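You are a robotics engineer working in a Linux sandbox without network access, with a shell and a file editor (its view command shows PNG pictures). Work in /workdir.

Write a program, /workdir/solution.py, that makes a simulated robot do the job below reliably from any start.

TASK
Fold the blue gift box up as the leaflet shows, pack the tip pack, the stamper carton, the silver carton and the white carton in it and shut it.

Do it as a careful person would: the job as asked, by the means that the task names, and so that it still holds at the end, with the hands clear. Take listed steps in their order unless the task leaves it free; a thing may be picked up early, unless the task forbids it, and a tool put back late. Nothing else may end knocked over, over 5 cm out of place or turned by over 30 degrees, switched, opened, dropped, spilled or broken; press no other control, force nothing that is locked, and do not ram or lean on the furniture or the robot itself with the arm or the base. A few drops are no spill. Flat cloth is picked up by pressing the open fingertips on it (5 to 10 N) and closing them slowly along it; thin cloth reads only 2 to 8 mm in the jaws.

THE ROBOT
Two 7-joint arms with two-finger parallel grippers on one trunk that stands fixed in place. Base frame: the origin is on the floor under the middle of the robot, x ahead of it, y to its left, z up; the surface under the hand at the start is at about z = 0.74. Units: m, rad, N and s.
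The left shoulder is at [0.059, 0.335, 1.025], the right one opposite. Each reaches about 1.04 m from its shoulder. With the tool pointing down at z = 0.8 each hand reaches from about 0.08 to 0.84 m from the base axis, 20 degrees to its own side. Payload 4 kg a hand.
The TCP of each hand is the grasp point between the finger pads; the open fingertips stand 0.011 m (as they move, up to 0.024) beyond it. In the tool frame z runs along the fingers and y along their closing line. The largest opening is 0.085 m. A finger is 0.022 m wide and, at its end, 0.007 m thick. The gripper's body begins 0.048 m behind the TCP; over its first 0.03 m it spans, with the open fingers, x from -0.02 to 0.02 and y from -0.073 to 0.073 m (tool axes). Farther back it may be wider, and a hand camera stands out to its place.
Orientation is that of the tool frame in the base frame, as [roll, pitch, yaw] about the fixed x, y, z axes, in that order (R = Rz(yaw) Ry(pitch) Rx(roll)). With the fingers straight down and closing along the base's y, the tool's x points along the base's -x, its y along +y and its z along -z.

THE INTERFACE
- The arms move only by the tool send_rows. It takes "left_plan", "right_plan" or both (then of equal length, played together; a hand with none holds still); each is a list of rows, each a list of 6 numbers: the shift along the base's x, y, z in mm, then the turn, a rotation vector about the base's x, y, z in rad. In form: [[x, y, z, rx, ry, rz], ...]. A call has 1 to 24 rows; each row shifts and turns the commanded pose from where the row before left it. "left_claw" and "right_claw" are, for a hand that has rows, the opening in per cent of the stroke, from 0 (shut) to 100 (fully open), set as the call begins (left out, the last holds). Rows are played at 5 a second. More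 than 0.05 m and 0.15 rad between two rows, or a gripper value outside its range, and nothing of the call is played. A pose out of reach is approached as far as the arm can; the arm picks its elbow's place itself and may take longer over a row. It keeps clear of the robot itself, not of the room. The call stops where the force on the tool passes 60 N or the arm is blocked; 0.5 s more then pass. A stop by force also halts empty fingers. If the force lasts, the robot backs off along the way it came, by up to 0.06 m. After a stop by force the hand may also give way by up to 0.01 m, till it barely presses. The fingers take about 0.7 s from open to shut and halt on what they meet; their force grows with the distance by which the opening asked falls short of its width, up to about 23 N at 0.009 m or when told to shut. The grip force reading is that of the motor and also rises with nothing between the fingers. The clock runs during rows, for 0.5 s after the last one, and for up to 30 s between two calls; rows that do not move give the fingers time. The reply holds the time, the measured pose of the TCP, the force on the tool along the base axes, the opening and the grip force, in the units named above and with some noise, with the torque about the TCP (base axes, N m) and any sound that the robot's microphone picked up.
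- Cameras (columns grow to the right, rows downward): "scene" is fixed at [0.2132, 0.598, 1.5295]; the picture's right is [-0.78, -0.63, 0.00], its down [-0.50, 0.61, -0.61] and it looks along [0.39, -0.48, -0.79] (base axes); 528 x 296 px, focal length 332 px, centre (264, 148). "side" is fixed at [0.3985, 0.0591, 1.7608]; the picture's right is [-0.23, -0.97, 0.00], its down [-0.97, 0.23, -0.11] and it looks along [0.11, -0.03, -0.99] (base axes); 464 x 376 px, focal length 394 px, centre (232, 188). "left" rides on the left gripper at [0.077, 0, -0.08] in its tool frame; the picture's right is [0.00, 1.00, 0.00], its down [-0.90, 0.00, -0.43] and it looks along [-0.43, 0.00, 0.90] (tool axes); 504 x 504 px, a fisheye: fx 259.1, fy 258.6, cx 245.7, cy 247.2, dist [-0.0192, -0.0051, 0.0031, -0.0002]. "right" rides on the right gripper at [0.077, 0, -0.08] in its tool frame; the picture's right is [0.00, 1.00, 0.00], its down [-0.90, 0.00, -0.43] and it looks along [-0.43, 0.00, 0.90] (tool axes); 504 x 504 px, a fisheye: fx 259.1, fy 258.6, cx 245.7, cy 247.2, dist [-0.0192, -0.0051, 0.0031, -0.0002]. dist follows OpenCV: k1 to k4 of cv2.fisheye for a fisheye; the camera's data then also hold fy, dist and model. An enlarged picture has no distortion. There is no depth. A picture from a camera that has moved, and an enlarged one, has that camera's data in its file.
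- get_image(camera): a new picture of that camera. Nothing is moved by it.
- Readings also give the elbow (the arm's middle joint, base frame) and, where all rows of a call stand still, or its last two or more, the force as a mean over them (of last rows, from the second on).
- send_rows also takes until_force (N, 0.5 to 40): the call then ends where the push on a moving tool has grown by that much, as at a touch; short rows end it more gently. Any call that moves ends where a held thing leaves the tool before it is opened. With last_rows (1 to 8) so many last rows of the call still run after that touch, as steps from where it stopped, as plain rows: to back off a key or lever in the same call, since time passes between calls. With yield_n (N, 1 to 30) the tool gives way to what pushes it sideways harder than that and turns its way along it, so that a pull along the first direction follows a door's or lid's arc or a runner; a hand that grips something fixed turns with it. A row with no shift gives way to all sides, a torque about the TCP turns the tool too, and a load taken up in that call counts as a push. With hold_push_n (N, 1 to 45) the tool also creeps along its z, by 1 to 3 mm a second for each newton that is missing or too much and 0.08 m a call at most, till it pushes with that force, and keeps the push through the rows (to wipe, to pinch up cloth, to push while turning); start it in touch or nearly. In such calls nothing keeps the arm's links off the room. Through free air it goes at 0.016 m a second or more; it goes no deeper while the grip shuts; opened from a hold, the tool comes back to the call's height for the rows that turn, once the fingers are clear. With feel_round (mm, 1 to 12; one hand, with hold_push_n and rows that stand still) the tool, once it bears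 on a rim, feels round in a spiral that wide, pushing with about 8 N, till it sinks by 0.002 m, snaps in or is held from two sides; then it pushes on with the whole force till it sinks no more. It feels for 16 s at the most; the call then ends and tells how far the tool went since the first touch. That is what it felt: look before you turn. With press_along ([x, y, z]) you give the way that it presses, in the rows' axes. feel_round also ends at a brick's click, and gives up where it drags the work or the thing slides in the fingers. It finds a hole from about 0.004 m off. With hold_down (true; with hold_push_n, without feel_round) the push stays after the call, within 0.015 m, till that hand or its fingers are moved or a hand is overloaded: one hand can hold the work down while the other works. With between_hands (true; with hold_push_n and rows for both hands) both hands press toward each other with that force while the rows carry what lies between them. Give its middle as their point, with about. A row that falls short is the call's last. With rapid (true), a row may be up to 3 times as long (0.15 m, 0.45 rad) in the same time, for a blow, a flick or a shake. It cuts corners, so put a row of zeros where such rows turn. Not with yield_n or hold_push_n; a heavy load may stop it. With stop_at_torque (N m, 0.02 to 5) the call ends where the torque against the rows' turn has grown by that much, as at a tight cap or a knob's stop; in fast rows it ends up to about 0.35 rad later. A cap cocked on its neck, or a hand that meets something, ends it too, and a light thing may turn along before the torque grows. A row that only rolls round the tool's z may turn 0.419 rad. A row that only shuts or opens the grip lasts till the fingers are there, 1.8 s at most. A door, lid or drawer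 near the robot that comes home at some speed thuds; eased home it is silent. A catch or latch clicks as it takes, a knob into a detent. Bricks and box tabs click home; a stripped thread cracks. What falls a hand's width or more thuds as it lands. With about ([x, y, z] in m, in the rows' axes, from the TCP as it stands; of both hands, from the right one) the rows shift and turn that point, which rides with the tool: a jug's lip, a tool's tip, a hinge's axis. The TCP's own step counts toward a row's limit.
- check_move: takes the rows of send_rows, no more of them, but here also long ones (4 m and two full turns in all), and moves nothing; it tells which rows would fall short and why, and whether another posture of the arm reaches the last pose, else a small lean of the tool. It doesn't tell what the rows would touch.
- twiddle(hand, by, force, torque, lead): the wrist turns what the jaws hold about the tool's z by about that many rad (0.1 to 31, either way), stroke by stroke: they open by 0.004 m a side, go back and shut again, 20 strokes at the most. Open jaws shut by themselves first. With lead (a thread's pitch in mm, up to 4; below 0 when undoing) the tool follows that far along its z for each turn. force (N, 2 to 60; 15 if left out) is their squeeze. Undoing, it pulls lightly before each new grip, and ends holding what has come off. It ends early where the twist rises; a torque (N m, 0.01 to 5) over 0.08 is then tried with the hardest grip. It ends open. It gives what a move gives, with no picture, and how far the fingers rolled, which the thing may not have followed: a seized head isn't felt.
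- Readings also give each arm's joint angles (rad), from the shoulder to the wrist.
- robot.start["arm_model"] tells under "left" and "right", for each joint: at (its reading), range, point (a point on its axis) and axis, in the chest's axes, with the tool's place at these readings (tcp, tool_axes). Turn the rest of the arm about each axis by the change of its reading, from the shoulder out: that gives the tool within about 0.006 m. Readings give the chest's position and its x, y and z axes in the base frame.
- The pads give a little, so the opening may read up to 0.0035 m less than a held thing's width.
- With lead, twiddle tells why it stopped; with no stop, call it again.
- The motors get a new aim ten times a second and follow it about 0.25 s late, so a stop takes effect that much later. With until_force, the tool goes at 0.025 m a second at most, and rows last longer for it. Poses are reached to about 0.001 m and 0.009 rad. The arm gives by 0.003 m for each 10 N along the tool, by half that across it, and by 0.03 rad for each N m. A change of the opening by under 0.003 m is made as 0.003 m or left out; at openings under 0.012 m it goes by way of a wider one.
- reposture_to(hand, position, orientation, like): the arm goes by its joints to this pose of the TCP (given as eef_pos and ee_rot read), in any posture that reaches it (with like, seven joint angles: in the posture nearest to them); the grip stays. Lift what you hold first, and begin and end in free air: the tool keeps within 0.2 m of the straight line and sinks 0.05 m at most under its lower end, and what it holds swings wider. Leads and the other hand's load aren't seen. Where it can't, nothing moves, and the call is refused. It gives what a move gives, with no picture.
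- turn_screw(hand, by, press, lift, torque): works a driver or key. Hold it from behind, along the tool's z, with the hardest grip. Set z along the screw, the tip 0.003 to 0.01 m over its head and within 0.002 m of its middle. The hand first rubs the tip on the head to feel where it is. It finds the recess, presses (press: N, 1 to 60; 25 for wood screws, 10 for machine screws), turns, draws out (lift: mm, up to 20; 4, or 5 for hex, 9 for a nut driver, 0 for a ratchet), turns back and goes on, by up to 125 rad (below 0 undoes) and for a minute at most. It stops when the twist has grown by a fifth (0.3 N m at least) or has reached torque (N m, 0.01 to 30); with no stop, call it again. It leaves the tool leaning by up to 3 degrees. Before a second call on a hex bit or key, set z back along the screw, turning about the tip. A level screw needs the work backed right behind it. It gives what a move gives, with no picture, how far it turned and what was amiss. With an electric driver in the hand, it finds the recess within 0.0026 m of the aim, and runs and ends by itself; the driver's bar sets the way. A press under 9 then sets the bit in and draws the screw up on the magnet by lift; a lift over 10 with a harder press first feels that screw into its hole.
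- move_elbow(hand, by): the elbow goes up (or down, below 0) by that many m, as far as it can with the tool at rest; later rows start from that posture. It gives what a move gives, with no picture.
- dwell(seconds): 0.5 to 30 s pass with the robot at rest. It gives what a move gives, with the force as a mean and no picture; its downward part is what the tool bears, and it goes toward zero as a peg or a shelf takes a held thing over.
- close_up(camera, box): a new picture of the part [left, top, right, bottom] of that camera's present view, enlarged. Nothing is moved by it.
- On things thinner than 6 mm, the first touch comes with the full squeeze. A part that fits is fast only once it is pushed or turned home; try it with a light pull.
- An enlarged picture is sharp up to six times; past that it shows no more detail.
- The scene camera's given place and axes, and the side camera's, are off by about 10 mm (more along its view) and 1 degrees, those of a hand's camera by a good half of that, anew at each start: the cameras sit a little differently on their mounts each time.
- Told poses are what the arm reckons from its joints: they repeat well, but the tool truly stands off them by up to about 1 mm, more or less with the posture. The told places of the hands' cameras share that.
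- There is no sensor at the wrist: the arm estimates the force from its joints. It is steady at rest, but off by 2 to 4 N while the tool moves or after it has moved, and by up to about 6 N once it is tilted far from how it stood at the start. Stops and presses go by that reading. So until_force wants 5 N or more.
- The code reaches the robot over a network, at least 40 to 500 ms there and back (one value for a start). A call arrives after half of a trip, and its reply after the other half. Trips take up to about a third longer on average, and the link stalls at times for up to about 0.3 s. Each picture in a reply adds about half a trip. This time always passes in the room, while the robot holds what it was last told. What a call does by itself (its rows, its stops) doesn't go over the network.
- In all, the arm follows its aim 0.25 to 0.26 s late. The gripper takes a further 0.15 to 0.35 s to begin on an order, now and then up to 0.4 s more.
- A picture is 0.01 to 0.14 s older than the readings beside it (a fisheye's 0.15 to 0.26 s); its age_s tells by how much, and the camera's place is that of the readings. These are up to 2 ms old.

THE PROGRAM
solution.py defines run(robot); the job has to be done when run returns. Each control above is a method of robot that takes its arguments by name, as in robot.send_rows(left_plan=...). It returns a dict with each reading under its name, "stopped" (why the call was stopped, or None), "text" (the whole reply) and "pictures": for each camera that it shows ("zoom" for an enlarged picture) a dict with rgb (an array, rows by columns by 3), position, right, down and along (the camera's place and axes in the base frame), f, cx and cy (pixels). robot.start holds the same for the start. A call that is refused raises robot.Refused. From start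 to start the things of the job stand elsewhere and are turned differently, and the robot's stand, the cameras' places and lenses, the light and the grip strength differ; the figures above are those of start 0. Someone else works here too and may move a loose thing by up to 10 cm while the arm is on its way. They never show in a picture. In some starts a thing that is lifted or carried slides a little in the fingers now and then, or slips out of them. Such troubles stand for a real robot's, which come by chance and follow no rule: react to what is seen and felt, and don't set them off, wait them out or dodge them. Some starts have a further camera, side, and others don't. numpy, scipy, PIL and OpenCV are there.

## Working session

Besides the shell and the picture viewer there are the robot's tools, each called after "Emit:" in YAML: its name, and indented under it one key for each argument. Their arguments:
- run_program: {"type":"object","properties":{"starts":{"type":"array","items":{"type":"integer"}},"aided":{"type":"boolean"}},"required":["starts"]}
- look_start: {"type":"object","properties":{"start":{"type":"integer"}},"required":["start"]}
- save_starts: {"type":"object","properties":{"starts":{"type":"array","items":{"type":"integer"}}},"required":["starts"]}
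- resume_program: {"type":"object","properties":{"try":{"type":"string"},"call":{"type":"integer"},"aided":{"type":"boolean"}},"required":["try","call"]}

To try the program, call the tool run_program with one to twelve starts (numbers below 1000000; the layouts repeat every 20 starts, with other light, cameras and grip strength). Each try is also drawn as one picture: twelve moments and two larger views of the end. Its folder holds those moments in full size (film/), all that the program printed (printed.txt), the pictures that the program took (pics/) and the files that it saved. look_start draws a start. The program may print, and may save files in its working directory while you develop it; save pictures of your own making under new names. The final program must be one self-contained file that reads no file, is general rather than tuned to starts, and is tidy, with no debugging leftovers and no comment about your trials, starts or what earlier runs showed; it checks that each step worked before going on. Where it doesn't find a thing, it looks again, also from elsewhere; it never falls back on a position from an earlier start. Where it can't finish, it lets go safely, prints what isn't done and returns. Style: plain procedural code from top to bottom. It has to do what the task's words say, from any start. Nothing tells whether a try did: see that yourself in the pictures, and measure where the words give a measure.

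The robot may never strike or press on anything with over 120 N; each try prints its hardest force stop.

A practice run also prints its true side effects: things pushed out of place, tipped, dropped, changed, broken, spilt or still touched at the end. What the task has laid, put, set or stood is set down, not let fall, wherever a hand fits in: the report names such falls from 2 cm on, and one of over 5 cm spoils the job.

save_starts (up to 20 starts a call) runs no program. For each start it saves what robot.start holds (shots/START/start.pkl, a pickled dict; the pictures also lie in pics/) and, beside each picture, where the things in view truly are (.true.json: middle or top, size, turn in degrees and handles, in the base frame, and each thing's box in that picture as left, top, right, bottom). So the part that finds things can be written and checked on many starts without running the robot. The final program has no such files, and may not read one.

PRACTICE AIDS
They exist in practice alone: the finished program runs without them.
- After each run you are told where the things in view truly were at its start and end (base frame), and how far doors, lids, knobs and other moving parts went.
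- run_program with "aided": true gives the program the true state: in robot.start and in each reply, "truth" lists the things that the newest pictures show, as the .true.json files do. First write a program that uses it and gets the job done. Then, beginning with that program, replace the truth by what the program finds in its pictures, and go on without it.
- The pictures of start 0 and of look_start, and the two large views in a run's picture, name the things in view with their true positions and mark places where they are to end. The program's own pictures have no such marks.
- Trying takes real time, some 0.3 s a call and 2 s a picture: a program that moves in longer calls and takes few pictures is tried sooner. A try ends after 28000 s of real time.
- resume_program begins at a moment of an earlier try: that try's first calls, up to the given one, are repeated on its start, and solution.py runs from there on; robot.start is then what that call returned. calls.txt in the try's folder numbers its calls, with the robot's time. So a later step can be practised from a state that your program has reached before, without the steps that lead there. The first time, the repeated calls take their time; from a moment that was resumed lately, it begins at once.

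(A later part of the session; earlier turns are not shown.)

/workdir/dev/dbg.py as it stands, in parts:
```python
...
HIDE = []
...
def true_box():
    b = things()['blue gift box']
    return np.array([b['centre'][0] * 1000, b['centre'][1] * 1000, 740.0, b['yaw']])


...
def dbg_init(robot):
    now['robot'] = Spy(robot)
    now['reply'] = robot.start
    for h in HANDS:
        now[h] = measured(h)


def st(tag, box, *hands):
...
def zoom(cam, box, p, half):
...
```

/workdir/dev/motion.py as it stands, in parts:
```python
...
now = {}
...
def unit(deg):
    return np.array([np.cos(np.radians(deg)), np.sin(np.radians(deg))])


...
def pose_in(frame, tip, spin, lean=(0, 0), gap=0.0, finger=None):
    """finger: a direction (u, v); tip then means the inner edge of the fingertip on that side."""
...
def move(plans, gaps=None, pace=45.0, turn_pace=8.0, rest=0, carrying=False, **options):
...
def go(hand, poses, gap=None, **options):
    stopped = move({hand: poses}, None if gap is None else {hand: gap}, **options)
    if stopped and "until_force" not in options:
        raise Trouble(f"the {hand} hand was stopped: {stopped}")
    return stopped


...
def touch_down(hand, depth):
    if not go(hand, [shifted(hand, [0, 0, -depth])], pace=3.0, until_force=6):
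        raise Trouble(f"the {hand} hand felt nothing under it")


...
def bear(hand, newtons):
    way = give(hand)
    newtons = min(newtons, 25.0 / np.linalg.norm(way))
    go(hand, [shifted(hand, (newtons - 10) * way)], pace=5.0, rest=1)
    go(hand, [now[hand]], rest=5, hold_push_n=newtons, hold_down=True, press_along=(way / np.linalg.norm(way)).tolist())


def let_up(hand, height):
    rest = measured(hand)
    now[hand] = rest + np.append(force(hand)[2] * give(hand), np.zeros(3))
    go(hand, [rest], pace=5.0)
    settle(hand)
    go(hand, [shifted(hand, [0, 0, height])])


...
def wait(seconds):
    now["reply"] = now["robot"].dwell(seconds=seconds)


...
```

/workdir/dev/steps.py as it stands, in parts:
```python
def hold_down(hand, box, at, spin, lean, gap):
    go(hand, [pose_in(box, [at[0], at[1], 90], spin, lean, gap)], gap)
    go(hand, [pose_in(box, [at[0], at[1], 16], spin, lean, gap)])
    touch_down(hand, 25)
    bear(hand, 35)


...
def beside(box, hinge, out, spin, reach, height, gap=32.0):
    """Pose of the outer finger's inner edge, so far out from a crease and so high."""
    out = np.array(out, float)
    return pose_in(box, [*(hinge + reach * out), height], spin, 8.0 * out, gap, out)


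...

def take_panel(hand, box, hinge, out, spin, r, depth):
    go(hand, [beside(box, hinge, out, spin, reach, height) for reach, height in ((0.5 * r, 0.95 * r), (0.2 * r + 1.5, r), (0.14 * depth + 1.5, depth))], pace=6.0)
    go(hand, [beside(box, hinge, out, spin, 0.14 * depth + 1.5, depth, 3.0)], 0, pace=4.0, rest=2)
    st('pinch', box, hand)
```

View /workdir/view/leaf.png

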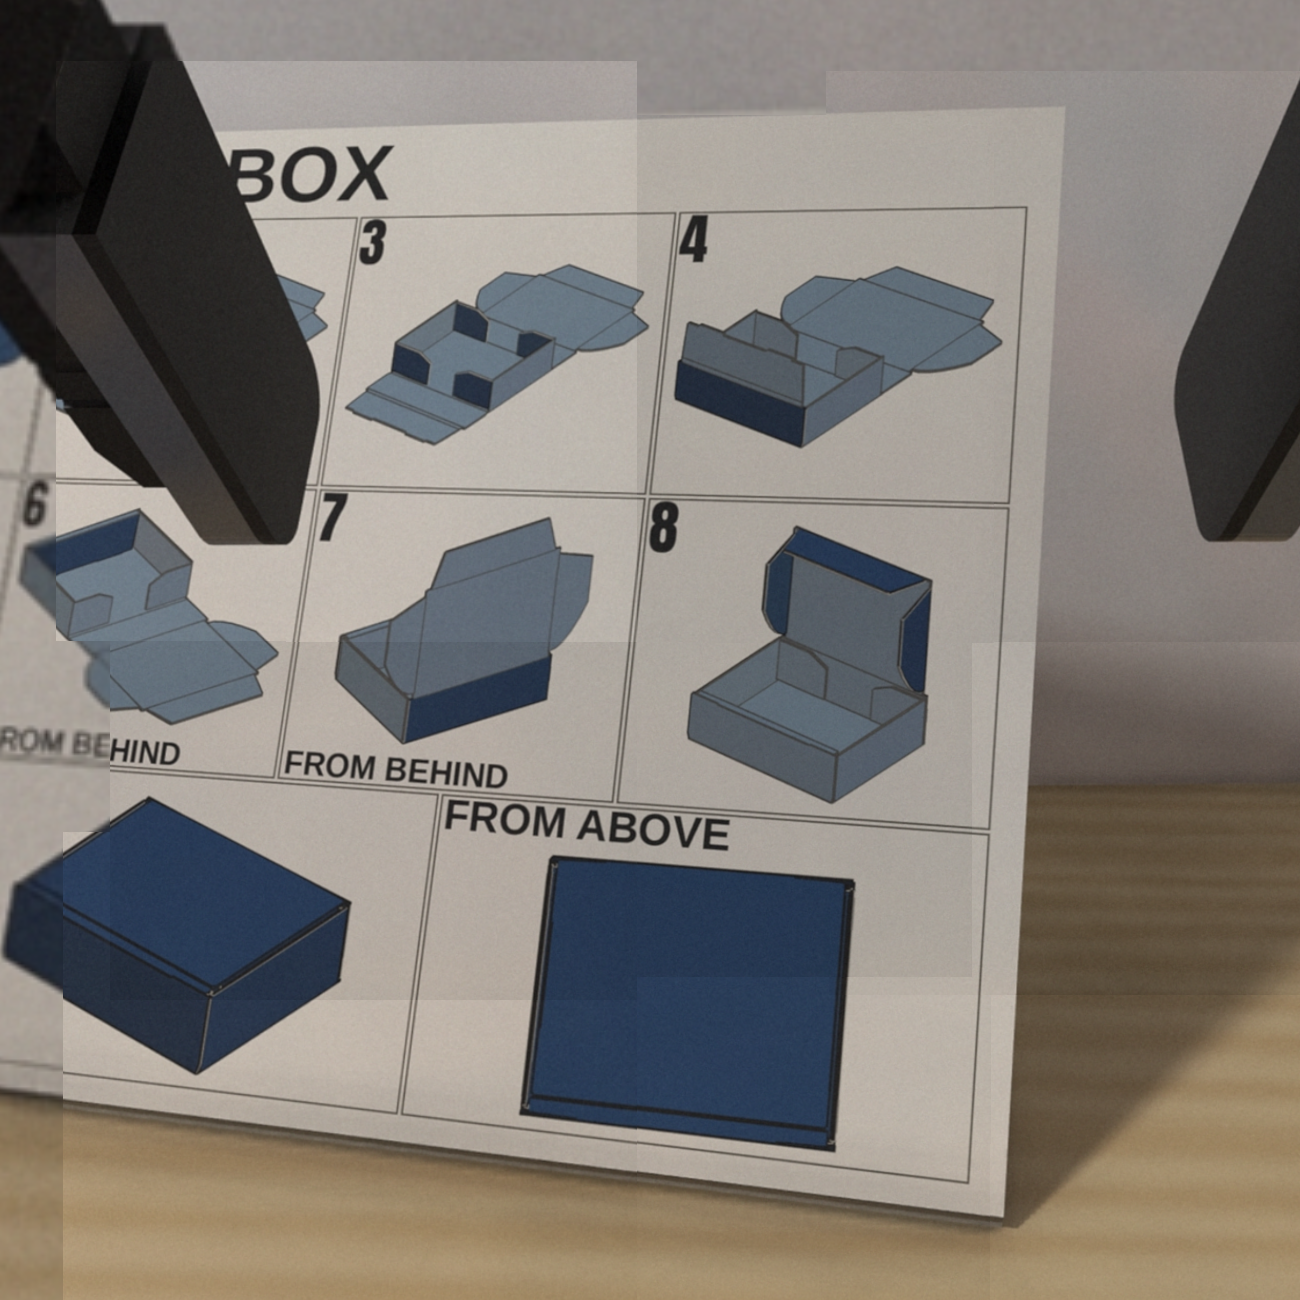

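View /workdir/view/blank.png

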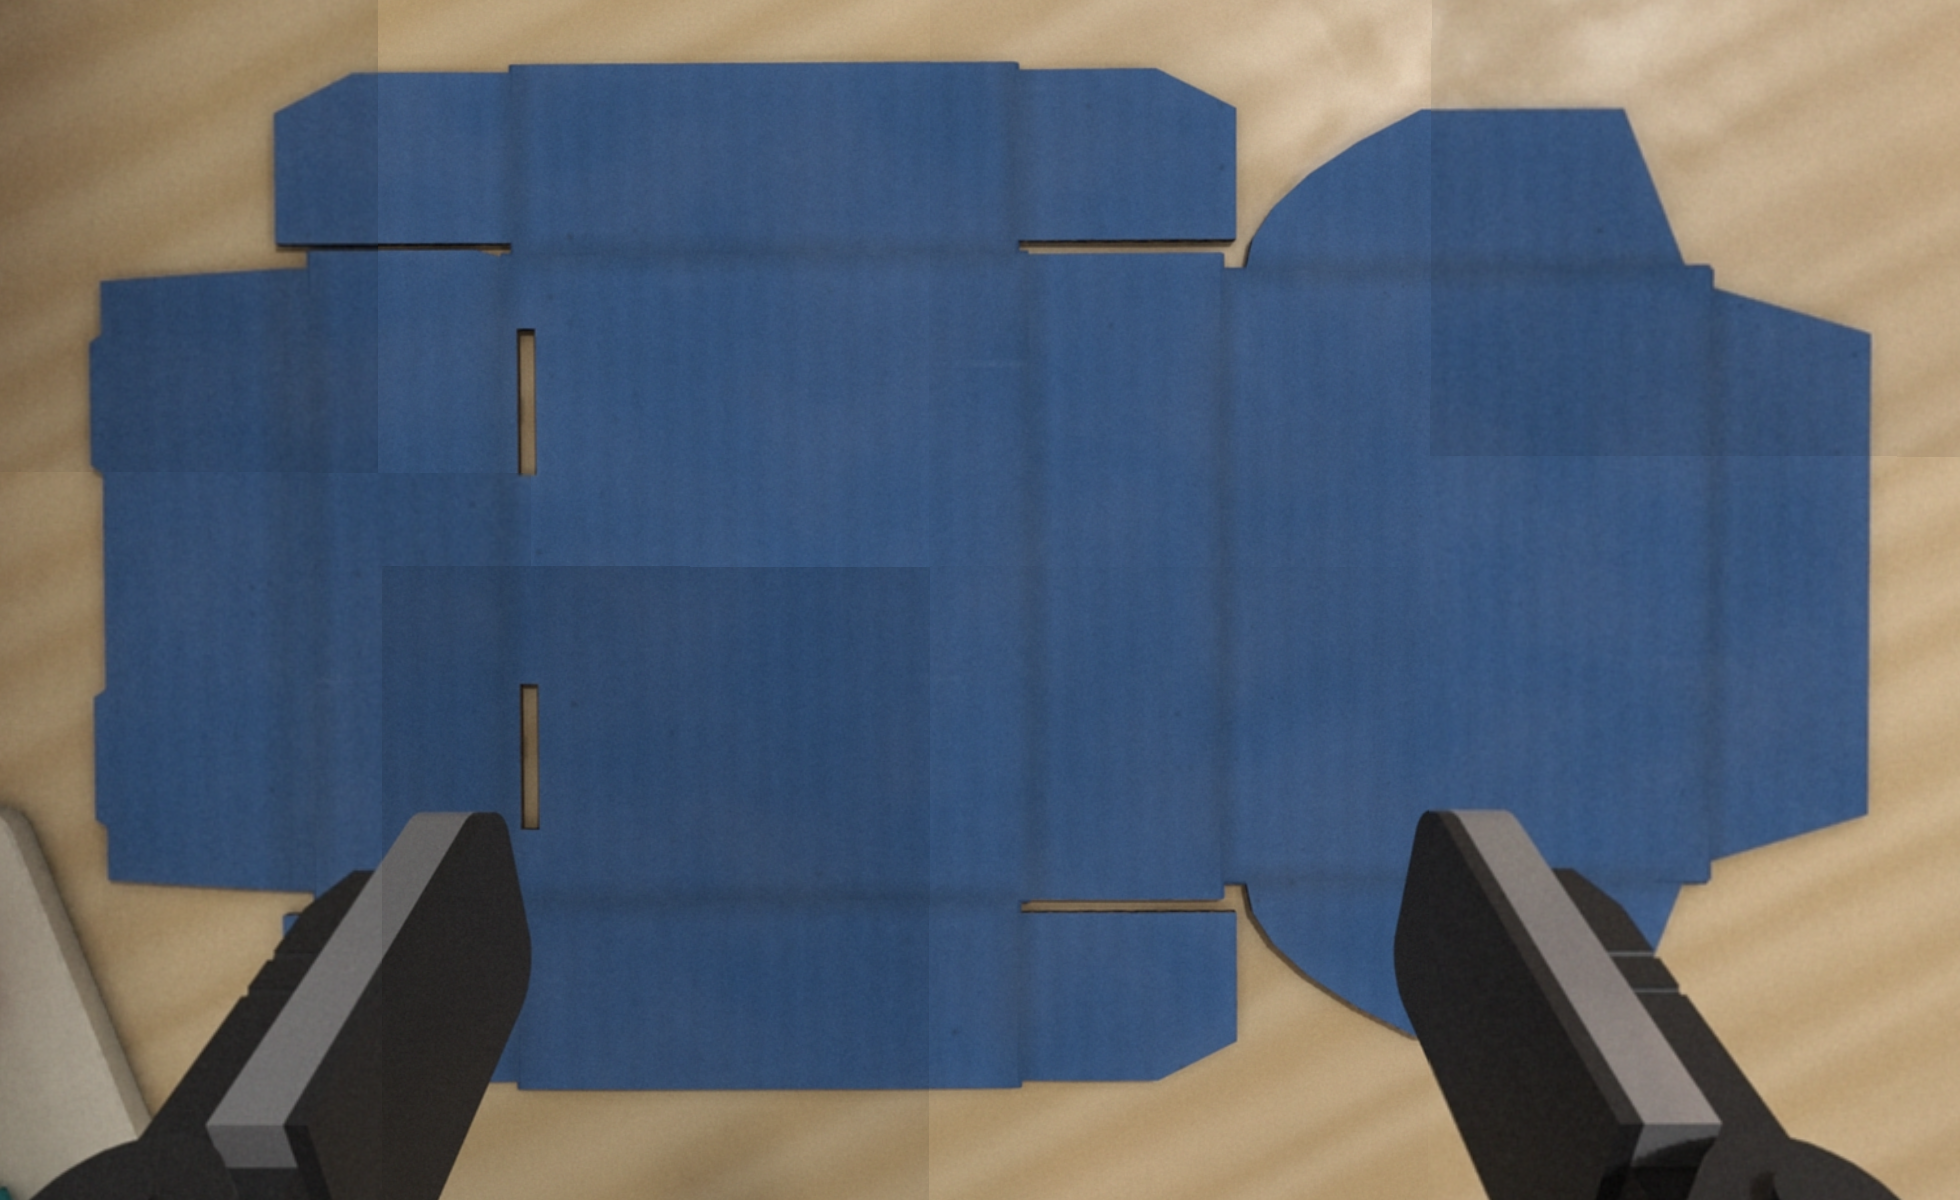

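```bash
cd /workdir && cat runs/042_start1/printed.txt; tail -5 runs/042_start1/calls.txt; cat mk.sh last.sh; cat tools/cam.py
```

```text
291s hold r:[-0.5 20.6  6.3] e[ 2.4  4.9 13.9] F[-3.8  0.7 31.3] g42.3 |  box[-0.  1.  1.] 0 t0
297s edge l:[ -0.3 259.6   3.2] e[-0.4  9.3  0.9] F[ 2.1 12.3 -1.7] g34.3 |  box[0. 0. 1.] 0 t0
300s up l:[ -0.5 245.2  32.7] e[-0.6  6.9  3.1] F[-1.1  9.1  3.7] g33.6 | FLAP=49 box[ 0. -1.  1.] 0 t0
304s pinch l:[  2.7 255.3  29.9] e[ 2.4 14.4 11.7] F[ 0.9 16.8 16.8] g1.0 | FLAP=48 box[ 2. -8.  1.] 0 t0
315s carry l:[  0.2  61.4 188.5] e[ 0.3  0.3 -0.2] F[ 1.3 -0.8 -0.5] g0.0 r:[ 1.1 15.6  5.9] e[ 3.9  0.1 13.7] F[-3.4 -5.4 33.1] g42.0 |  box[ 2. -8.  1.] 0 t0
319s flat l:[  0.7 240.7  18.3] e[0.7 0.6 0.1] F[ 1.4 -1.3 -0.6] g0.0 r:[ 1.1 15.8  5.9] e[ 3.9  0.3 13.7] F[-3.3 -6.1 33.3] g42.0 | FLAP=30 box[ 2. -8.  1.] 0 t0
326s let r:[ 0.8 16.4 94.1] e[-1.3 -0.4 -2.8] F[-2.5 -0.5  0.6] g40.3 | FLAP=30 box[-0. -8.  2.] 0 t0
335s hold r:[ -3.8 141.2   8. ] e[-1.4  3.2 12.4] F[-3.8 -1.6 24.4] g39.5 | FLAP=30 box[ 1. -8.  2.] 0 t0
342s over l:[  0.7 213.8  30.4] e[0.6 1.  0.2] F[ 3.2 -0.5 -0.6] g31.8 | FLAP=30 box[ 1. -8.  2.] 0 t0
344s rest | FLAP=30 box[ 1. -8.  2.] 0 t0
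354s edge l:[-96.7 192.6   2.6] e[-7.   0.6  0.4] F[-11.7   0.4   6.9] g34.7 | FLAP=30 box[ 1. -8.  2.] 0 t0
356s up l:[-83.9 192.4  29.1] e[-6.1  0.4 -0.5] F[-9.6  1.   4.2] g34.3 | FLAP=30 lw=42 box[ 2. -9.  2.] -1 t0
363s over l:[-32.9 192.4  16. ] e[2.4 0.4 1.2] F[ 2.5 -0.9  2.9] g32.5 | FLAP=30 lw=152 box[ 3. -9.  2.] -1 t0
366s rest | FLAP=30 lw=88 box[ 3. -9.  2.] -1 t0
374s edge l:[ 99.3 194.1   4.8] e[9.4 1.9 2.8] F[14.5  2.   0.4] g34.7 | FLAP=30 lw=88 rw=4 box[  1. -10.   2.] 0 t0
377s up l:[ 84.6 194.1  33.3] e[6.8 2.  4. ] F[10.   1.8  2.9] g33.9 | FLAP=29 lw=88 rw=51 box[  1. -10.   2.] 0 t0
384s over l:[ 37.1 191.9  16.3] e[ 1.6 -0.2  1.6] F[ 2.4 -0.3  3.2] g32.5 | FLAP=29 lw=88 rw=153 box[  1. -10.   2.] 0 t0
387s rest | FLAP=29 lw=88 rw=89 box[  1. -10.   2.] 0 t0
400s end | FLAP=29 box[ 1. -9.  2.] 0 t0
186 394.3 s send_rows
187 398.0 s send_rows
188 398.3 s get_image
189 398.7 s close_up
190 400.2 s dwell
#!/bin/bash
cd /workdir; cat dev/motion.py dev/dbg.py dev/steps.py dev/$1.py > solution.py; python3 -m py_compile solution.py
#!/bin/bash
cd /workdir; d=$(ls -d runs/* | tail -1); echo $d; date; tail -n ${1:-60} $d/printed.txt | cut -c1-260; ls $d/pics | grep png | tr '\n' ' '
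import numpy as np, cv2, json
def load(f):
    d=json.load(open(f.replace('.png','.json')))
    d={k:(np.array(v) if isinstance(v,list) else v) for k,v in d.items()}
    d['rgb']=cv2.imread(f)[:,:,::-1].copy()
    return d
def project(pic,P):
    d=np.asarray(P,float)-pic['position']
    x,y,z=d@pic['right'],d@pic['down'],d@pic['along']
    if pic.get('model')=='fisheye':
        r=np.hypot(x,y)+1e-12; t=np.arctan2(r,z); k=pic['dist']
        s=t*(1+k[0]*t**2+k[1]*t**4+k[2]*t**6+k[3]*t**8)/r
        return np.stack([pic['cx']+pic['f']*x*s,pic['cy']+pic['fy']*y*s],-1)
    return np.stack([pic['cx']+pic['f']*x/z,pic['cy']+pic['f']*y/z],-1)
def warp(pic,o,ex,ey,us,vs):
    U,V=np.meshgrid(us,vs)
    P=np.array(o)+U[...,None]*np.array(ex)+V[...,None]*np.array(ey)
    q=project(pic,P).astype(np.float32)
    im=cv2.remap(pic['rgb'],q[...,0]-0.5,q[...,1]-0.5,cv2.INTER_LINEAR)
    h,w=pic['rgb'].shape[:2]
    ok=(q[...,0]>2)&(q[...,0]<w-2)&(q[...,1]>2)&(q[...,1]<h-2)
    return im,ok
```

```bash
cd /workdir && python3 - <<'E'
s=open('dev/steps.py').read()
i=s.index('def take_panel')
s=s[:i]+'''def take_panel(hand, box, hinge, out, spin, r, depth):
    at = lambda reach, height, gap=32.0: beside(box, hinge, out, spin, reach, height, gap)
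    go(hand, [at(r * np.cos(a) + 1.5 * np.sin(a), 1.5 + r * np.sin(a) - 1.5 * np.cos(a)) for a in np.radians([60, 70, 80, 88])], pace=6.0)
    st('behind', box, hand)
    go(hand, [at(0.14 * depth + 1.5, depth)], pace=6.0)
    go(hand, [at(0.14 * depth + 1.5, depth, 3.0)], 0, pace=4.0, rest=2)
    st('pinch', box, hand)
'''
open('dev/steps.py','w').write(s)
E
./mk.sh e12
```

```text
(no output)
```

Emit:
resume_program:
  try: "032_start1"
  call: 134
  aided: true

```text
start 1: the program ran to its end; ended at 393 s after 57 calls; force stops 0; side effects: none; picture: runs/043_start1/film.png
truly, at the start (base frame, m): blue gift box middle [0.504, 0.174, 0.741], turned -7.0 degrees; tip pack middle [0.504, -0.108, 0.756], turned 167.0 degrees; blue gift box inside top [0.504, 0.176, 0.743], turned -7.0 degrees; stamper carton middle [0.491, -0.18, 0.76], turned 170.0 degrees; silver carton middle [0.48, -0.247, 0.759], turned 168.0 degrees; white carton middle [0.469, -0.31, 0.759], turned 169.0 degrees; blue gift box back wall middle [0.514, 0.264, 0.741], turned to -0.0 degrees (shut 90.0, open 0.0); blue gift box left side middle [0.399, 0.186, 0.741], turned to -0.0 degrees (shut 90.0, open 0.0); blue gift box left back ear middle [0.409, 0.276, 0.741], turned to 0.0 degrees (shut 90.0, open 0.0); blue gift box right side middle [0.609, 0.162, 0.741], turned to -0.0 degrees (shut 90.0, open 0.0); blue gift box right back ear middle [0.619, 0.251, 0.741], turned to 0.0 degrees (shut 90.0, open 0.0); blue gift box front wall middle [0.493, 0.084, 0.741], turned to -0.0 degrees (shut 90.0, open 0.0); blue gift box lid middle [0.524, 0.349, 0.741], turned to -0.0 degrees (shut 90.0, open 0.0); blue gift box wall top middle [0.49, 0.057, 0.741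], turned to -0.0 degrees (shut 90.0, open 0.0); blue gift box left front ear middle [0.388, 0.094, 0.741], turned to -0.0 degrees (shut 90.0, open 0.0); blue gift box left lid wing middle [0.43, 0.363, 0.741], turned to 0.0 degrees (shut 90.0, open 0.0)
truly, at the end (base frame, m): blue gift box middle [0.504, 0.168, 0.742], turned -7.0 degrees; tip pack middle [0.504, -0.108, 0.756], turned 167.0 degrees; blue gift box inside top [0.504, 0.17, 0.743], turned -7.0 degrees; stamper carton middle [0.491, -0.18, 0.76], turned 170.0 degrees; silver carton middle [0.48, -0.247, 0.759], turned 168.0 degrees; white carton middle [0.469, -0.31, 0.759], turned 169.0 degrees; blue gift box left back ear middle [0.455, 0.232, 0.766], turned to 100.0 degrees (shut 90.0, open 0.0); blue gift box right back ear middle [0.566, 0.226, 0.766], turned to 87.2 degrees (shut 90.0, open 0.0); blue gift box back wall middle [0.514, 0.258, 0.742], turned to -0.0 degrees (shut 90.0, open 0.0); blue gift box wall top middle [0.497, 0.105, 0.79], turned to 90.2 degrees (shut 90.0, open 0.0); blue gift box right side middle [0.585, 0.159, 0.766], turned to 89.3 degrees (shut 90.0, open 0.0); blue gift box left side middle [0.422, 0.177, 0.766], turned to 89.3 degrees (shut 90.0, open 0.0); blue gift box inner wall middle [0.497, 0.109, 0.766], turned to 89.0 degrees (shut 90.0, open 0.0); blue gift box front wall middle [0.496, 0.102, 0.766], turned to 89.4 degrees (shut 90.0, open 0.0); blue gift box right front ear middle [0.549, 0.099, 0.766], turned to 89.6 degrees (shut 90.0, open 0.0); blue gift box left front ear middle [0.444, 0.111, 0.766], turned to 89.6 degrees (shut 90.0, open 0.0)
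truly, parts that move: blue gift box back wall turns from 90 (shut) to 0 (open) degrees: -0 at the start, -0.2 to 0.3 on the way, -0 at the end; blue gift box left side turns from 90 (shut) to 0 (open) degrees: -0 at the start, -0 to 89.5 on the way, 89.3 at the end; blue gift box left back ear turns from 90 (shut) to 0 (open) degrees: 0 at the start, 0 to 100.1 on the way, 100 at the end; blue gift box right side turns from 90 (shut) to 0 (open) degrees: -0 at the start, -0 to 89.5 on the way, 89.3 at the end; blue gift box right back ear turns from 90 (shut) to 0 (open) degrees: 0 at the start, 0 to 87.2 on the way, 87.2 at the end; blue gift box front wall turns from 90 (shut) to 0 (open) degrees: -0 at the start, -0 to 89.4 on the way, 89.4 at the end; blue gift box lid turns from 90 (shut) to 0 (open) degrees: -0 at the start, -0.2 to 0.2 on the way, 0 at the end; blue gift box wall top turns from 90 (shut) to 0 (open) degrees: -0 at the start, -0 to 90.4 on the way, 90.2 at the end
290s hold r:[-0.6 20.6  6.4] e[ 2.3  4.8 14.2] F[-3.2  0.4 30.6] g42.0 |  box[-0.  1.  1.] 0 t0
297s edge l:[  0.2 259.7   3.2] e[0.1 9.4 1. ] F[ 1.5 13.1 -0.7] g34.3 |  box[0. 0. 1.] 0 t0
299s up l:[  0.1 245.   33. ] e[-0.   6.6  3.4] F[0.4 9.7 5.8] g33.9 | FLAP=50 box[ 0. -1.  1.] 0 t0
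301s behind l:[  0.3 232.1  40.1] e[0.2 7.1 8.4] F[-3.8  9.2 14.3] g33.9 | FLAP=71 box[ 0. -1.  1.] 0 t0
304s pinch l:[  0.3 257.7  33.2] e[ 0.1 16.5 15.1] F[-5.2 18.6 25.4] g1.0 | FLAP=56 box[ 0. -1.  1.] 0 t0
313s carry l:[ -0.   61.3 188.4] e[ 0.1  0.3 -0.3] F[ 0.2 -1.1 -1.8] g0.0 r:[-0.3 19.1  6.3] e[ 2.7  3.5 14. ] F[-4.1 -2.1 31.6] g42.3 |  box[ 0. -1.  1.] 0 t0
318s flat l:[  0.1 239.5  18.1] e[ 0.2 -0.7 -0.1] F[ 2.6  0.5 -1. ] g0.0 r:[-0.3 19.2  6.3] e[ 2.7  3.6 14. ] F[-4.  -2.2 31.6] g42.3 | FLAP=35 box[ 0. -1.  1.] 0 t0
323s let r:[-1.1 20.5 93.5] e[-0.9  1.3 -3.7] F[-1.3 -2.2 -0.6] g38.8 | FLAP=35 box[ 0. -1.  1.] 0 t0
331s hold r:[ -1.1 142.9   8.3] e[ 1.1  4.9 12.3] F[-1.8 -0.1 24.4] g40.9 | FLAP=35 box[0. 0. 2.] 0 t0
338s over l:[  0.3 212.4  30.3] e[ 0.3 -0.6  0.1] F[ 2.5 -0.2 -1. ] g31.8 | FLAP=35 box[0. 0. 2.] 0 t0
340s rest | FLAP=35 box[0. 0. 2.] 0 t0
350s edge l:[-98.  190.8   2.5] e[-8.1 -1.1  0.3] F[-11.8   1.2   6.2] g34.7 | FLAP=35 box[1. 0. 1.] 0 t0
352s up l:[-83.9 190.6  29.6] e[-6.  -1.2 -0. ] F[-9.1 -0.6  2.7] g34.3 | FLAP=35 lw=44 box[ 2. -1.  2.] 0 t0
359s over l:[-34.1 190.4  16.1] e[ 1.3 -1.5  1.3] F[ 1.3 -3.2  3. ] g32.5 | FLAP=35 lw=152 box[ 2. -2.  2.] -1 t0
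361s rest | FLAP=35 lw=88 box[ 2. -2.  2.] -1 t0
369s edge l:[ 98.1 192.8   4.3] e[8.5 0.8 2.6] F[14.9  1.1  0.5] g34.7 | FLAP=35 lw=88 rw=2 box[ 0. -1.  2.] 0 t0
371s up l:[ 84.2 192.7  32.4] e[6.6 0.7 3.3] F[9.7 1.8 3.9] g33.9 | FLAP=35 lw=88 rw=48 box[-1. -1.  2.] 0 t0
378s over l:[ 36.4 191.1  16.2] e[ 1.1 -0.8  1.4] F[ 1.5 -2.5  4.2] g32.5 | FLAP=35 lw=88 rw=154 box[-1. -1.  2.] 0 t0
381s rest | FLAP=35 lw=88 rw=89 box[-1. -1.  2.] 0 t0
393s end |  box[-1. -1.  2.] 0 t0
```

```bash
cd /workdir && python3 - <<'E'
s=open('dev/steps.py').read()
i=s.index('def take_panel')
s=s[:i]+'''def take_panel(hand, box, hinge, out, spin, r, depth):
    at = lambda reach, height, gap=32.0: beside(box, hinge, out, spin, reach, height, gap)
    arc = lambda angles: [at(r * np.cos(a) + 1.5 * np.sin(a), 1.5 + r * np.sin(a) - 1.5 * np.cos(a)) for a in np.radians(angles)]
    for angles in ([60, 70, 80, 90], [100], [110], [100, 88]):
        go(hand, arc(angles), pace=6.0)
        st(f'behind{angles[-1]}', box, hand)
    go(hand, [at(0.14 * depth + 1.5, depth)], pace=6.0)
    go(hand, [at(0.14 * depth + 1.5, depth, 3.0)], 0, pace=4.0, rest=2)
    st('pinch', box, hand)
'''
open('dev/steps.py','w').write(s)
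E
./mk.sh e12
```

```text
(no output)
```

Emit:
resume_program:
  try: "032_start1"
  call: 134
  aided: true

```text
start 1: the program ran to its end; ended at 402 s after 59 calls; force stops 0; side effects: none; picture: runs/044_start1/film.png
truly, at the start (base frame, m): blue gift box middle [0.504, 0.174, 0.741], turned -7.0 degrees; tip pack middle [0.504, -0.108, 0.756], turned 167.0 degrees; blue gift box inside top [0.504, 0.176, 0.743], turned -7.0 degrees; stamper carton middle [0.491, -0.18, 0.76], turned 170.0 degrees; silver carton middle [0.48, -0.247, 0.759], turned 168.0 degrees; white carton middle [0.469, -0.31, 0.759], turned 169.0 degrees; blue gift box back wall middle [0.514, 0.264, 0.741], turned to -0.0 degrees (shut 90.0, open 0.0); blue gift box left side middle [0.399, 0.186, 0.741], turned to -0.0 degrees (shut 90.0, open 0.0); blue gift box left back ear middle [0.409, 0.276, 0.741], turned to 0.0 degrees (shut 90.0, open 0.0); blue gift box right side middle [0.609, 0.162, 0.741], turned to -0.0 degrees (shut 90.0, open 0.0); blue gift box right back ear middle [0.619, 0.251, 0.741], turned to 0.0 degrees (shut 90.0, open 0.0); blue gift box front wall middle [0.493, 0.084, 0.741], turned to -0.0 degrees (shut 90.0, open 0.0); blue gift box lid middle [0.524, 0.349, 0.741], turned to -0.0 degrees (shut 90.0, open 0.0); blue gift box wall top middle [0.49, 0.057, 0.741], turned to -0.0 degrees (shut 90.0, open 0.0); blue gift box left front ear middle [0.388, 0.094, 0.741], turned to -0.0 degrees (shut 90.0, open 0.0); blue gift box left lid wing middle [0.43, 0.363, 0.741], turned to 0.0 degrees (shut 90.0, open 0.0)
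truly, at the end (base frame, m): blue gift box middle [0.505, 0.169, 0.741], turned -7.0 degrees; tip pack middle [0.504, -0.108, 0.756], turned 167.0 degrees; blue gift box inside top [0.505, 0.17, 0.743], turned -7.0 degrees; stamper carton middle [0.491, -0.18, 0.76], turned 170.0 degrees; silver carton middle [0.48, -0.247, 0.759], turned 168.0 degrees; white carton middle [0.469, -0.31, 0.759], turned 169.0 degrees; blue gift box left back ear middle [0.457, 0.233, 0.766], turned to 100.0 degrees (shut 90.0, open 0.0); blue gift box right back ear middle [0.567, 0.225, 0.766], turned to 89.2 degrees (shut 90.0, open 0.0); blue gift box back wall middle [0.516, 0.258, 0.745], turned to 8.1 degrees (shut 90.0, open 0.0); blue gift box wall top middle [0.498, 0.105, 0.79], turned to 90.1 degrees (shut 90.0, open 0.0); blue gift box lid flap middle [0.535, 0.411, 0.784], turned to 57.9 degrees (shut 90.0, open 0.0); blue gift box left side middle [0.424, 0.178, 0.766], turned to 89.3 degrees (shut 90.0, open 0.0); blue gift box right side middle [0.586, 0.159, 0.766], turned to 89.2 degrees (shut 90.0, open 0.0); blue gift box inner wall middle [0.498, 0.109, 0.766], turned to 89.0 degrees (shut 90.0, open 0.0); blue gift box front wall middle [0.497, 0.102, 0.766], turned to 89.4 degrees (shut 90.0, open 0.0); blue gift box left front ear middle [0.445, 0.112, 0.766], turned to 89.6 degrees (shut 90.0, open 0.0)
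truly, parts that move: blue gift box back wall turns from 90 (shut) to 0 (open) degrees: -0 at the start, -0.1 to 85.8 on the way, 8.1 at the end; blue gift box left side turns from 90 (shut) to 0 (open) degrees: -0 at the start, -0 to 89.5 on the way, 89.3 at the end; blue gift box left back ear turns from 90 (shut) to 0 (open) degrees: 0 at the start, 0 to 100.1 on the way, 100 at the end; blue gift box right side turns from 90 (shut) to 0 (open) degrees: -0 at the start, -0 to 89.5 on the way, 89.2 at the end; blue gift box right back ear turns from 90 (shut) to 0 (open) degrees: 0 at the start, 0 to 89.3 on the way, 89.2 at the end; blue gift box front wall turns from 90 (shut) to 0 (open) degrees: -0 at the start, -0 to 89.4 on the way, 89.4 at the end; blue gift box lid turns from 90 (shut) to 0 (open) degrees: -0 at the start, -1.5 to 2.3 on the way, -0 at the end; blue gift box wall top turns from 90 (shut) to 0 (open) degrees: -0 at the start, -0 to 90.4 on the way, 90.1 at the end
290s hold r:[-0.4 20.3  6.5] e[ 2.5  4.7 14.1] F[-2.3  0.1 30.8] g42.3 |  box[-0.  1.  1.] 0 t0
297s edge l:[  0.5 259.7   3.6] e[0.4 9.4 1.2] F[ 1.6 11.9 -1.1] g34.3 |  box[0. 0. 1.] 0 t0
299s up l:[  0.3 245.2  32.7] e[0.2 6.7 3. ] F[2.1 8.9 5.2] g33.9 | FLAP=49 box[ 0. -1.  1.] 0 t0
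301s behind90 l:[  0.5 228.6  40.2] e[0.4 4.7 8.4] F[-2.2  6.2 14.5] g33.6 | FLAP=79 box[ 0. -1.  1.] 0 t0
302s behind100 l:[ -0.2 219.8  31.7] e[-0.2  1.1  0.2] F[2.1 1.  0.6] g32.5 | FLAP=94 box[ 0. -1.  1.] 0 t0
303s behind110 l:[  0.  215.1  31.3] e[0.1 1.2 0.7] F[2.2 0.3 2. ] g32.9 | FLAP=102 box[ 0. -1.  1.] 0 t0
304s behind88 l:[ -0.2 224.9  31.4] e[-0.1  0.5 -0.3] F[ 0.5 -0.6  0.8] g32.9 | FLAP=84 box[ 0. -1.  1.] 0 t0
309s pinch l:[  0.8 239.3  18.7] e[ 0.7 -0.9  0.5] F[ 1.  -3.6  0.7] g2.8 | FLAP=81 box[ 0. -1.  1.] 0 t0
317s carry l:[  0.4  61.6 187.7] e[ 0.4  0.6 -0.8] F[ 3.9  1.1 -8.3] g2.8 r:[-0.5 19.7  6.2] e[ 2.5  4.1 13.9] F[-2.8 -1.8 31.6] g42.3 | BW=86 FLAP=18 box[0. 0. 1.] 0 t0
322s flat l:[  0.5 240.   20.4] e[ 0.4 -0.   2.3] F[ 2.3 -3.2 -0.4] g3.2 r:[-0.3 19.8  6.3] e[ 2.7  4.2 13.9] F[-2.3 -1.5 31.5] g42.3 | BW=2 LID=-2 FLAP=81 box[0. 0. 1.] 0 t0
328s let r:[-0.4 20.3 93.8] e[-0.5 -0.1 -3.2] F[-3.2 -0.8 -1.6] g39.5 | LID=-1 FLAP=80 box[-0.  1.  6.] 0 t4
338s hold r:[ -1.4 142.1   8.9] e[ 0.7  4.1 12.3] F[-1.  -0.2 24. ] g41.6 | BW=6 LID=2 FLAP=80 box[-0.  1.  9.] 0 t6
344s over l:[  0.6 213.9  34. ] e[0.6 1.1 3.7] F[ 0.9  2.6 -0.2] g32.5 | BW=6 FLAP=106 box[-0.  1.  9.] 0 t6
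347s rest | BW=6 FLAP=58 box[-0.  1.  9.] 0 t6
357s edge l:[-98.4 191.8   2.6] e[-8.7 -0.2  0.1] F[-13.2   0.6   7.6] g35.3 | BW=6 FLAP=58 box[-0.  1.  9.] 0 t6
359s up l:[-85.1 191.8  29.6] e[-7.6 -0.2 -0.2] F[-11.8   0.8   7.1] g34.7 | BW=6 FLAP=58 lw=43 box[1. 0. 9.] 0 t7
367s over l:[-35.9 191.   14.4] e[-0.5 -0.9 -0.4] F[-0.3 -0.3  1.3] g33.3 | BW=7 FLAP=58 lw=156 box[1. 0. 9.] 0 t7
370s rest | BW=7 FLAP=58 lw=91 box[1. 0. 9.] 0 t7
377s edge l:[ 99.1 192.6   4.9] e[9.2 0.5 3. ] F[13.9  1.1 -1.3] g35.3 | BW=7 FLAP=58 lw=91 rw=4 box[0. 0. 9.] 0 t7
380s up l:[ 84.5 192.6  33.5] e[6.6 0.5 4.3] F[9.7 2.6 5.2] g34.3 | BW=7 FLAP=58 lw=91 rw=51 box[0. 0. 9.] 0 t7
387s over l:[ 36.8 191.9  15.7] e[ 1.2 -0.1  1. ] F[ 2.3 -0.9  2. ] g32.5 | BW=7 FLAP=58 lw=91 rw=155 box[ 0.  0. 10.] 0 t7
389s rest | BW=7 FLAP=58 lw=91 rw=90 box[ 0.  0. 10.] 0 t7
402s end | BW=8 FLAP=58 box[0. 0. 1.] 0 t0
```

```bash
cd /workdir && tail -3 runs/044_start1/calls.txt
cat > dev/e16.py <<'E'


def run(robot):
    dbg_init(robot)
    HIDE.extend('LS RS lfe rfe FW WT IW lbe rbe'.split())
    zoom('side', np.array([501, 171, 740, -7.0]), [0, 120, 20], 170)
    box = true_box()
    move({'left': [pose_in(box, [0, 280, 120], 0)], 'right': [pose_in(box, [0, 100, 120], -90, (0, -30))]})
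    hold_down('right', box, (0, 142), -90, (0, -30), 40)
    st('hold', box, 'right')
    at = lambda reach, height, gap=32.0: beside(box, (0, 237.8), (0, 1), 0, reach, height, gap)
    go('left', [at(28, 90), at(28, 22)], 32)
    go('left', [at(4, 20)], pace=6.0)
    go('left', [at(4, 18, 3.0)], 0, pace=4.0, rest=2)
    st('pinch', box, 'left')
    let_up('right', 60)
    hold_down('right', box, (0, 10), -90, (0, -20), 40)

    def held(a, flap, reach=17, gap=0):
        return pose_in(box, [0, *([66.6, 1.4] + 171.2 * unit(a) + reach * unit(a + flap))], 0, (0, 90 - a - flap), gap)
    way = [held(a, np.interp(a, [0, 40, 80], [82, 45, 40])) for a in range(0, 81, 10)]
    go('left', way, pace=15.0)
    wait(3)
    st('carry', box, 'left', 'right')
    go('left', [held(a, np.interp(a, [40, 80], [58, 40])) for a in range(70, 39, -10)], pace=15.0)
    st('back', box, 'left', 'right')
    go('left', [now['left']], 40, rest=3)
    st('open', box, 'left', 'right')
    go('left', [held(40, 58, 70, 40)])
    let_up('right', 100)
    st('free', box)
    move({'left': [pose_in(box, [0, 300, 220], 90, (0, 40))], 'right': [pose_in(box, [0, -72, 100], -90, (0, -25))]}, {'left': 0, 'right': 0})
    zoom('scene', box, [0, 100, 60], 170)
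    wait(0.5)
    st('end', box)
E
./mk.sh e16
```

```text
191 400.1 s get_image
192 400.6 s close_up
193 402.0 s dwell
```

Emit:
resume_program:
  try: "044_start1"
  call: 193
  aided: true

```text
start 1: the program ran to its end; ended at 459 s after 30 calls; force stops 0; side effects: none; picture: runs/045_start1/film.png
truly, at the start (base frame, m): blue gift box middle [0.504, 0.174, 0.741], turned -7.0 degrees; tip pack middle [0.504, -0.108, 0.756], turned 167.0 degrees; blue gift box inside top [0.504, 0.176, 0.743], turned -7.0 degrees; stamper carton middle [0.491, -0.18, 0.76], turned 170.0 degrees; silver carton middle [0.48, -0.247, 0.759], turned 168.0 degrees; white carton middle [0.469, -0.31, 0.759], turned 169.0 degrees; blue gift box back wall middle [0.514, 0.264, 0.741], turned to -0.0 degrees (shut 90.0, open 0.0); blue gift box left side middle [0.399, 0.186, 0.741], turned to -0.0 degrees (shut 90.0, open 0.0); blue gift box left back ear middle [0.409, 0.276, 0.741], turned to 0.0 degrees (shut 90.0, open 0.0); blue gift box right side middle [0.609, 0.162, 0.741], turned to -0.0 degrees (shut 90.0, open 0.0); blue gift box right back ear middle [0.619, 0.251, 0.741], turned to 0.0 degrees (shut 90.0, open 0.0); blue gift box front wall middle [0.493, 0.084, 0.741], turned to -0.0 degrees (shut 90.0, open 0.0); blue gift box lid middle [0.524, 0.349, 0.741], turned to -0.0 degrees (shut 90.0, open 0.0); blue gift box wall top middle [0.49, 0.057, 0.741], turned to -0.0 degrees (shut 90.0, open 0.0); blue gift box left front ear middle [0.388, 0.094, 0.741], turned to -0.0 degrees (shut 90.0, open 0.0); blue gift box left lid wing middle [0.43, 0.363, 0.741], turned to 0.0 degrees (shut 90.0, open 0.0)
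truly, at the end (base frame, m): blue gift box middle [0.505, 0.169, 0.741], turned -7.0 degrees; tip pack middle [0.504, -0.108, 0.756], turned 167.0 degrees; blue gift box inside top [0.505, 0.17, 0.743], turned -7.0 degrees; stamper carton middle [0.491, -0.18, 0.76], turned 170.0 degrees; silver carton middle [0.48, -0.247, 0.759], turned 168.0 degrees; white carton middle [0.469, -0.31, 0.759], turned 169.0 degrees; blue gift box wall top middle [0.497, 0.105, 0.79], turned to 90.0 degrees (shut 90.0, open 0.0); blue gift box front wall middle [0.497, 0.102, 0.766], turned to 89.4 degrees (shut 90.0, open 0.0); blue gift box inner wall middle [0.498, 0.109, 0.766], turned to 89.2 degrees (shut 90.0, open 0.0); blue gift box right front ear middle [0.549, 0.099, 0.766], turned to 89.6 degrees (shut 90.0, open 0.0); blue gift box left front ear middle [0.445, 0.112, 0.766], turned to 89.6 degrees (shut 90.0, open 0.0); blue gift box right side middle [0.586, 0.159, 0.766], turned to 89.2 degrees (shut 90.0, open 0.0); blue gift box left side middle [0.424, 0.179, 0.766], turned to 89.2 degrees (shut 90.0, open 0.0); blue gift box lid flap middle [0.532, 0.387, 0.839], turned to 57.4 degrees (shut 90.0, open 0.0); blue gift box left back ear middle [0.457, 0.233, 0.766], turned to 100.0 degrees (shut 90.0, open 0.0); blue gift box right back ear middle [0.567, 0.225, 0.766], turned to 89.2 degrees (shut 90.0, open 0.0)
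truly, parts that move: blue gift box back wall turns from 90 (shut) to 0 (open) degrees: -0 at the start, -0.1 to 85.8 on the way, 27.3 at the end; blue gift box left side turns from 90 (shut) to 0 (open) degrees: -0 at the start, -0 to 89.5 on the way, 89.2 at the end; blue gift box left back ear turns from 90 (shut) to 0 (open) degrees: 0 at the start, 0 to 100.1 on the way, 100 at the end; blue gift box right side turns from 90 (shut) to 0 (open) degrees: -0 at the start, -0 to 89.5 on the way, 89.2 at the end; blue gift box right back ear turns from 90 (shut) to 0 (open) degrees: 0 at the start, 0 to 89.3 on the way, 89.2 at the end; blue gift box front wall turns from 90 (shut) to 0 (open) degrees: -0 at the start, -0 to 89.4 on the way, 89.4 at the end; blue gift box lid turns from 90 (shut) to 0 (open) degrees: -0 at the start, -1.5 to 2.3 on the way, -1.2 at the end; blue gift box wall top turns from 90 (shut) to 0 (open) degrees: -0 at the start, -0 to 90.4 on the way, 90 at the end
416s hold r:[ -0.2 142.3   8.1] e[ 2.1  4.2 12.2] F[-1.2  0.7 23.6] g40.9 | BW=8 FLAP=58 lw=91 rw=90 box[-0.  1. 11.] 0 t8
421s pinch l:[ -0.8 239.6  19.6] e[-0.8 -0.9  1.4] F[0.  0.5 2. ] g2.8 | BW=8 FLAP=82 lw=91 rw=90 box[ 0.  0. 11.] 0 t8
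441s carry l:[ -0.8  87.2 185.1] e[-0.7 -0.6  0.6] F[ 1.7 -1.7 -4.6] g3.2 r:[-1.4  9.6  6.4] e[ 1.6  4.  14.1] F[-2.8  1.2 30.1] g41.6 | BW=75 FLAP=39 box[ 0. -1.  1.] 0 t0
444s back l:[ -0.6 194.  129.6] e[-0.6 -1.4  1.4] F[ 1.6 -3.9 -2.1] g3.2 r:[-1.4  9.6  6.4] e[ 1.6  4.  14.1] F[-2.9  0.8 30.3] g41.6 | BW=38 FLAP=57 box[ 0. -1.  1.] 0 t0
446s open l:[ -0.5 194.4 131.6] e[-0.5 -1.   1.7] F[ 2.  -1.8 -0.8] g39.9 r:[-1.4  9.6  6.4] e[ 1.6  4.  14.1] F[-2.7  1.3 30. ] g41.6 | FLAP=57 box[ 0. -1.  1.] 0 t0
453s free | FLAP=57 box[0. 0. 1.] 0 t0
459s end | FLAP=57 box[0. 0. 1.] 0 t0
```

```bash
cd /workdir && tail -1 runs/045_start1/calls.txt && cat > dev/e17.py <<'E'


def run(robot):
    dbg_init(robot)
    HIDE.extend('LS RS lfe rfe FW WT IW lbe rbe'.split())
    zoom('side', np.array([501, 171, 740, -7.0]), [0, 30, 70], 160)
    box = true_box()
    hinge = np.array([66.6, 49.3])

    def behind(a, reach, lean, off=0.0):
        return pose_in(box, [0, *([66.6, 1.4] + reach * unit(a) + (12.5 + off) * unit(a - 90))], 90, (0, lean))

    def on_lid(a, reach=50, lean=15, into=0.0):
        return pose_in(box, [0, *(hinge + reach * unit(90 + a) + (1.4 - into + 11 * abs(np.cos(np.radians(a + lean)))) * unit(a))], 90, (0, lean))

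    def tuck(v, z):
        return pose_in(box, [0, v - 10, z - 4.6], -90, (0, -25))
    go('right', [tuck(-62.5, 65)])
    touch_down('right', 20)
    bear('right', 16)
    st('hold', box, 'right')
    go('left', [pose_in(box, [0, 300, 60], 90, (0, 40)), behind(20, 160, 40)], pace=20.0)
    go('left', [behind(a, np.interp(a, [50, 90], [160, 100]), np.interp(a, [40, 90], [40, 15])) for a in np.linspace(27, 90, 8)], pace=12.0)
    zoom('scene', box, [0, 30, 70], 160)
    st('up', box, 'left', 'right')
    for lo, hi in ((5, 30), (30, 45), (45, 55), (55, 65)):
        go('left', [on_lid(a) for a in np.linspace(lo, hi, 6)], pace=6.0)
        st(f'L{hi}', box, 'left', 'right')
    zoom('scene', box, [0, 0, 60], 110)
    wait(3)
    st('wait', box, 'left', 'right')
    let_up('right', 3)
    st('let', box, 'left', 'right')
    go('right', [tuck(-84, 58), tuck(-84, 80)], pace=6.0)
    st('free', box, 'left')
    zoom('scene', box, [0, -20, 60], 110)
    wait(0.5)
E
./mk.sh e17
```

```text
223 459.2 s dwell
```

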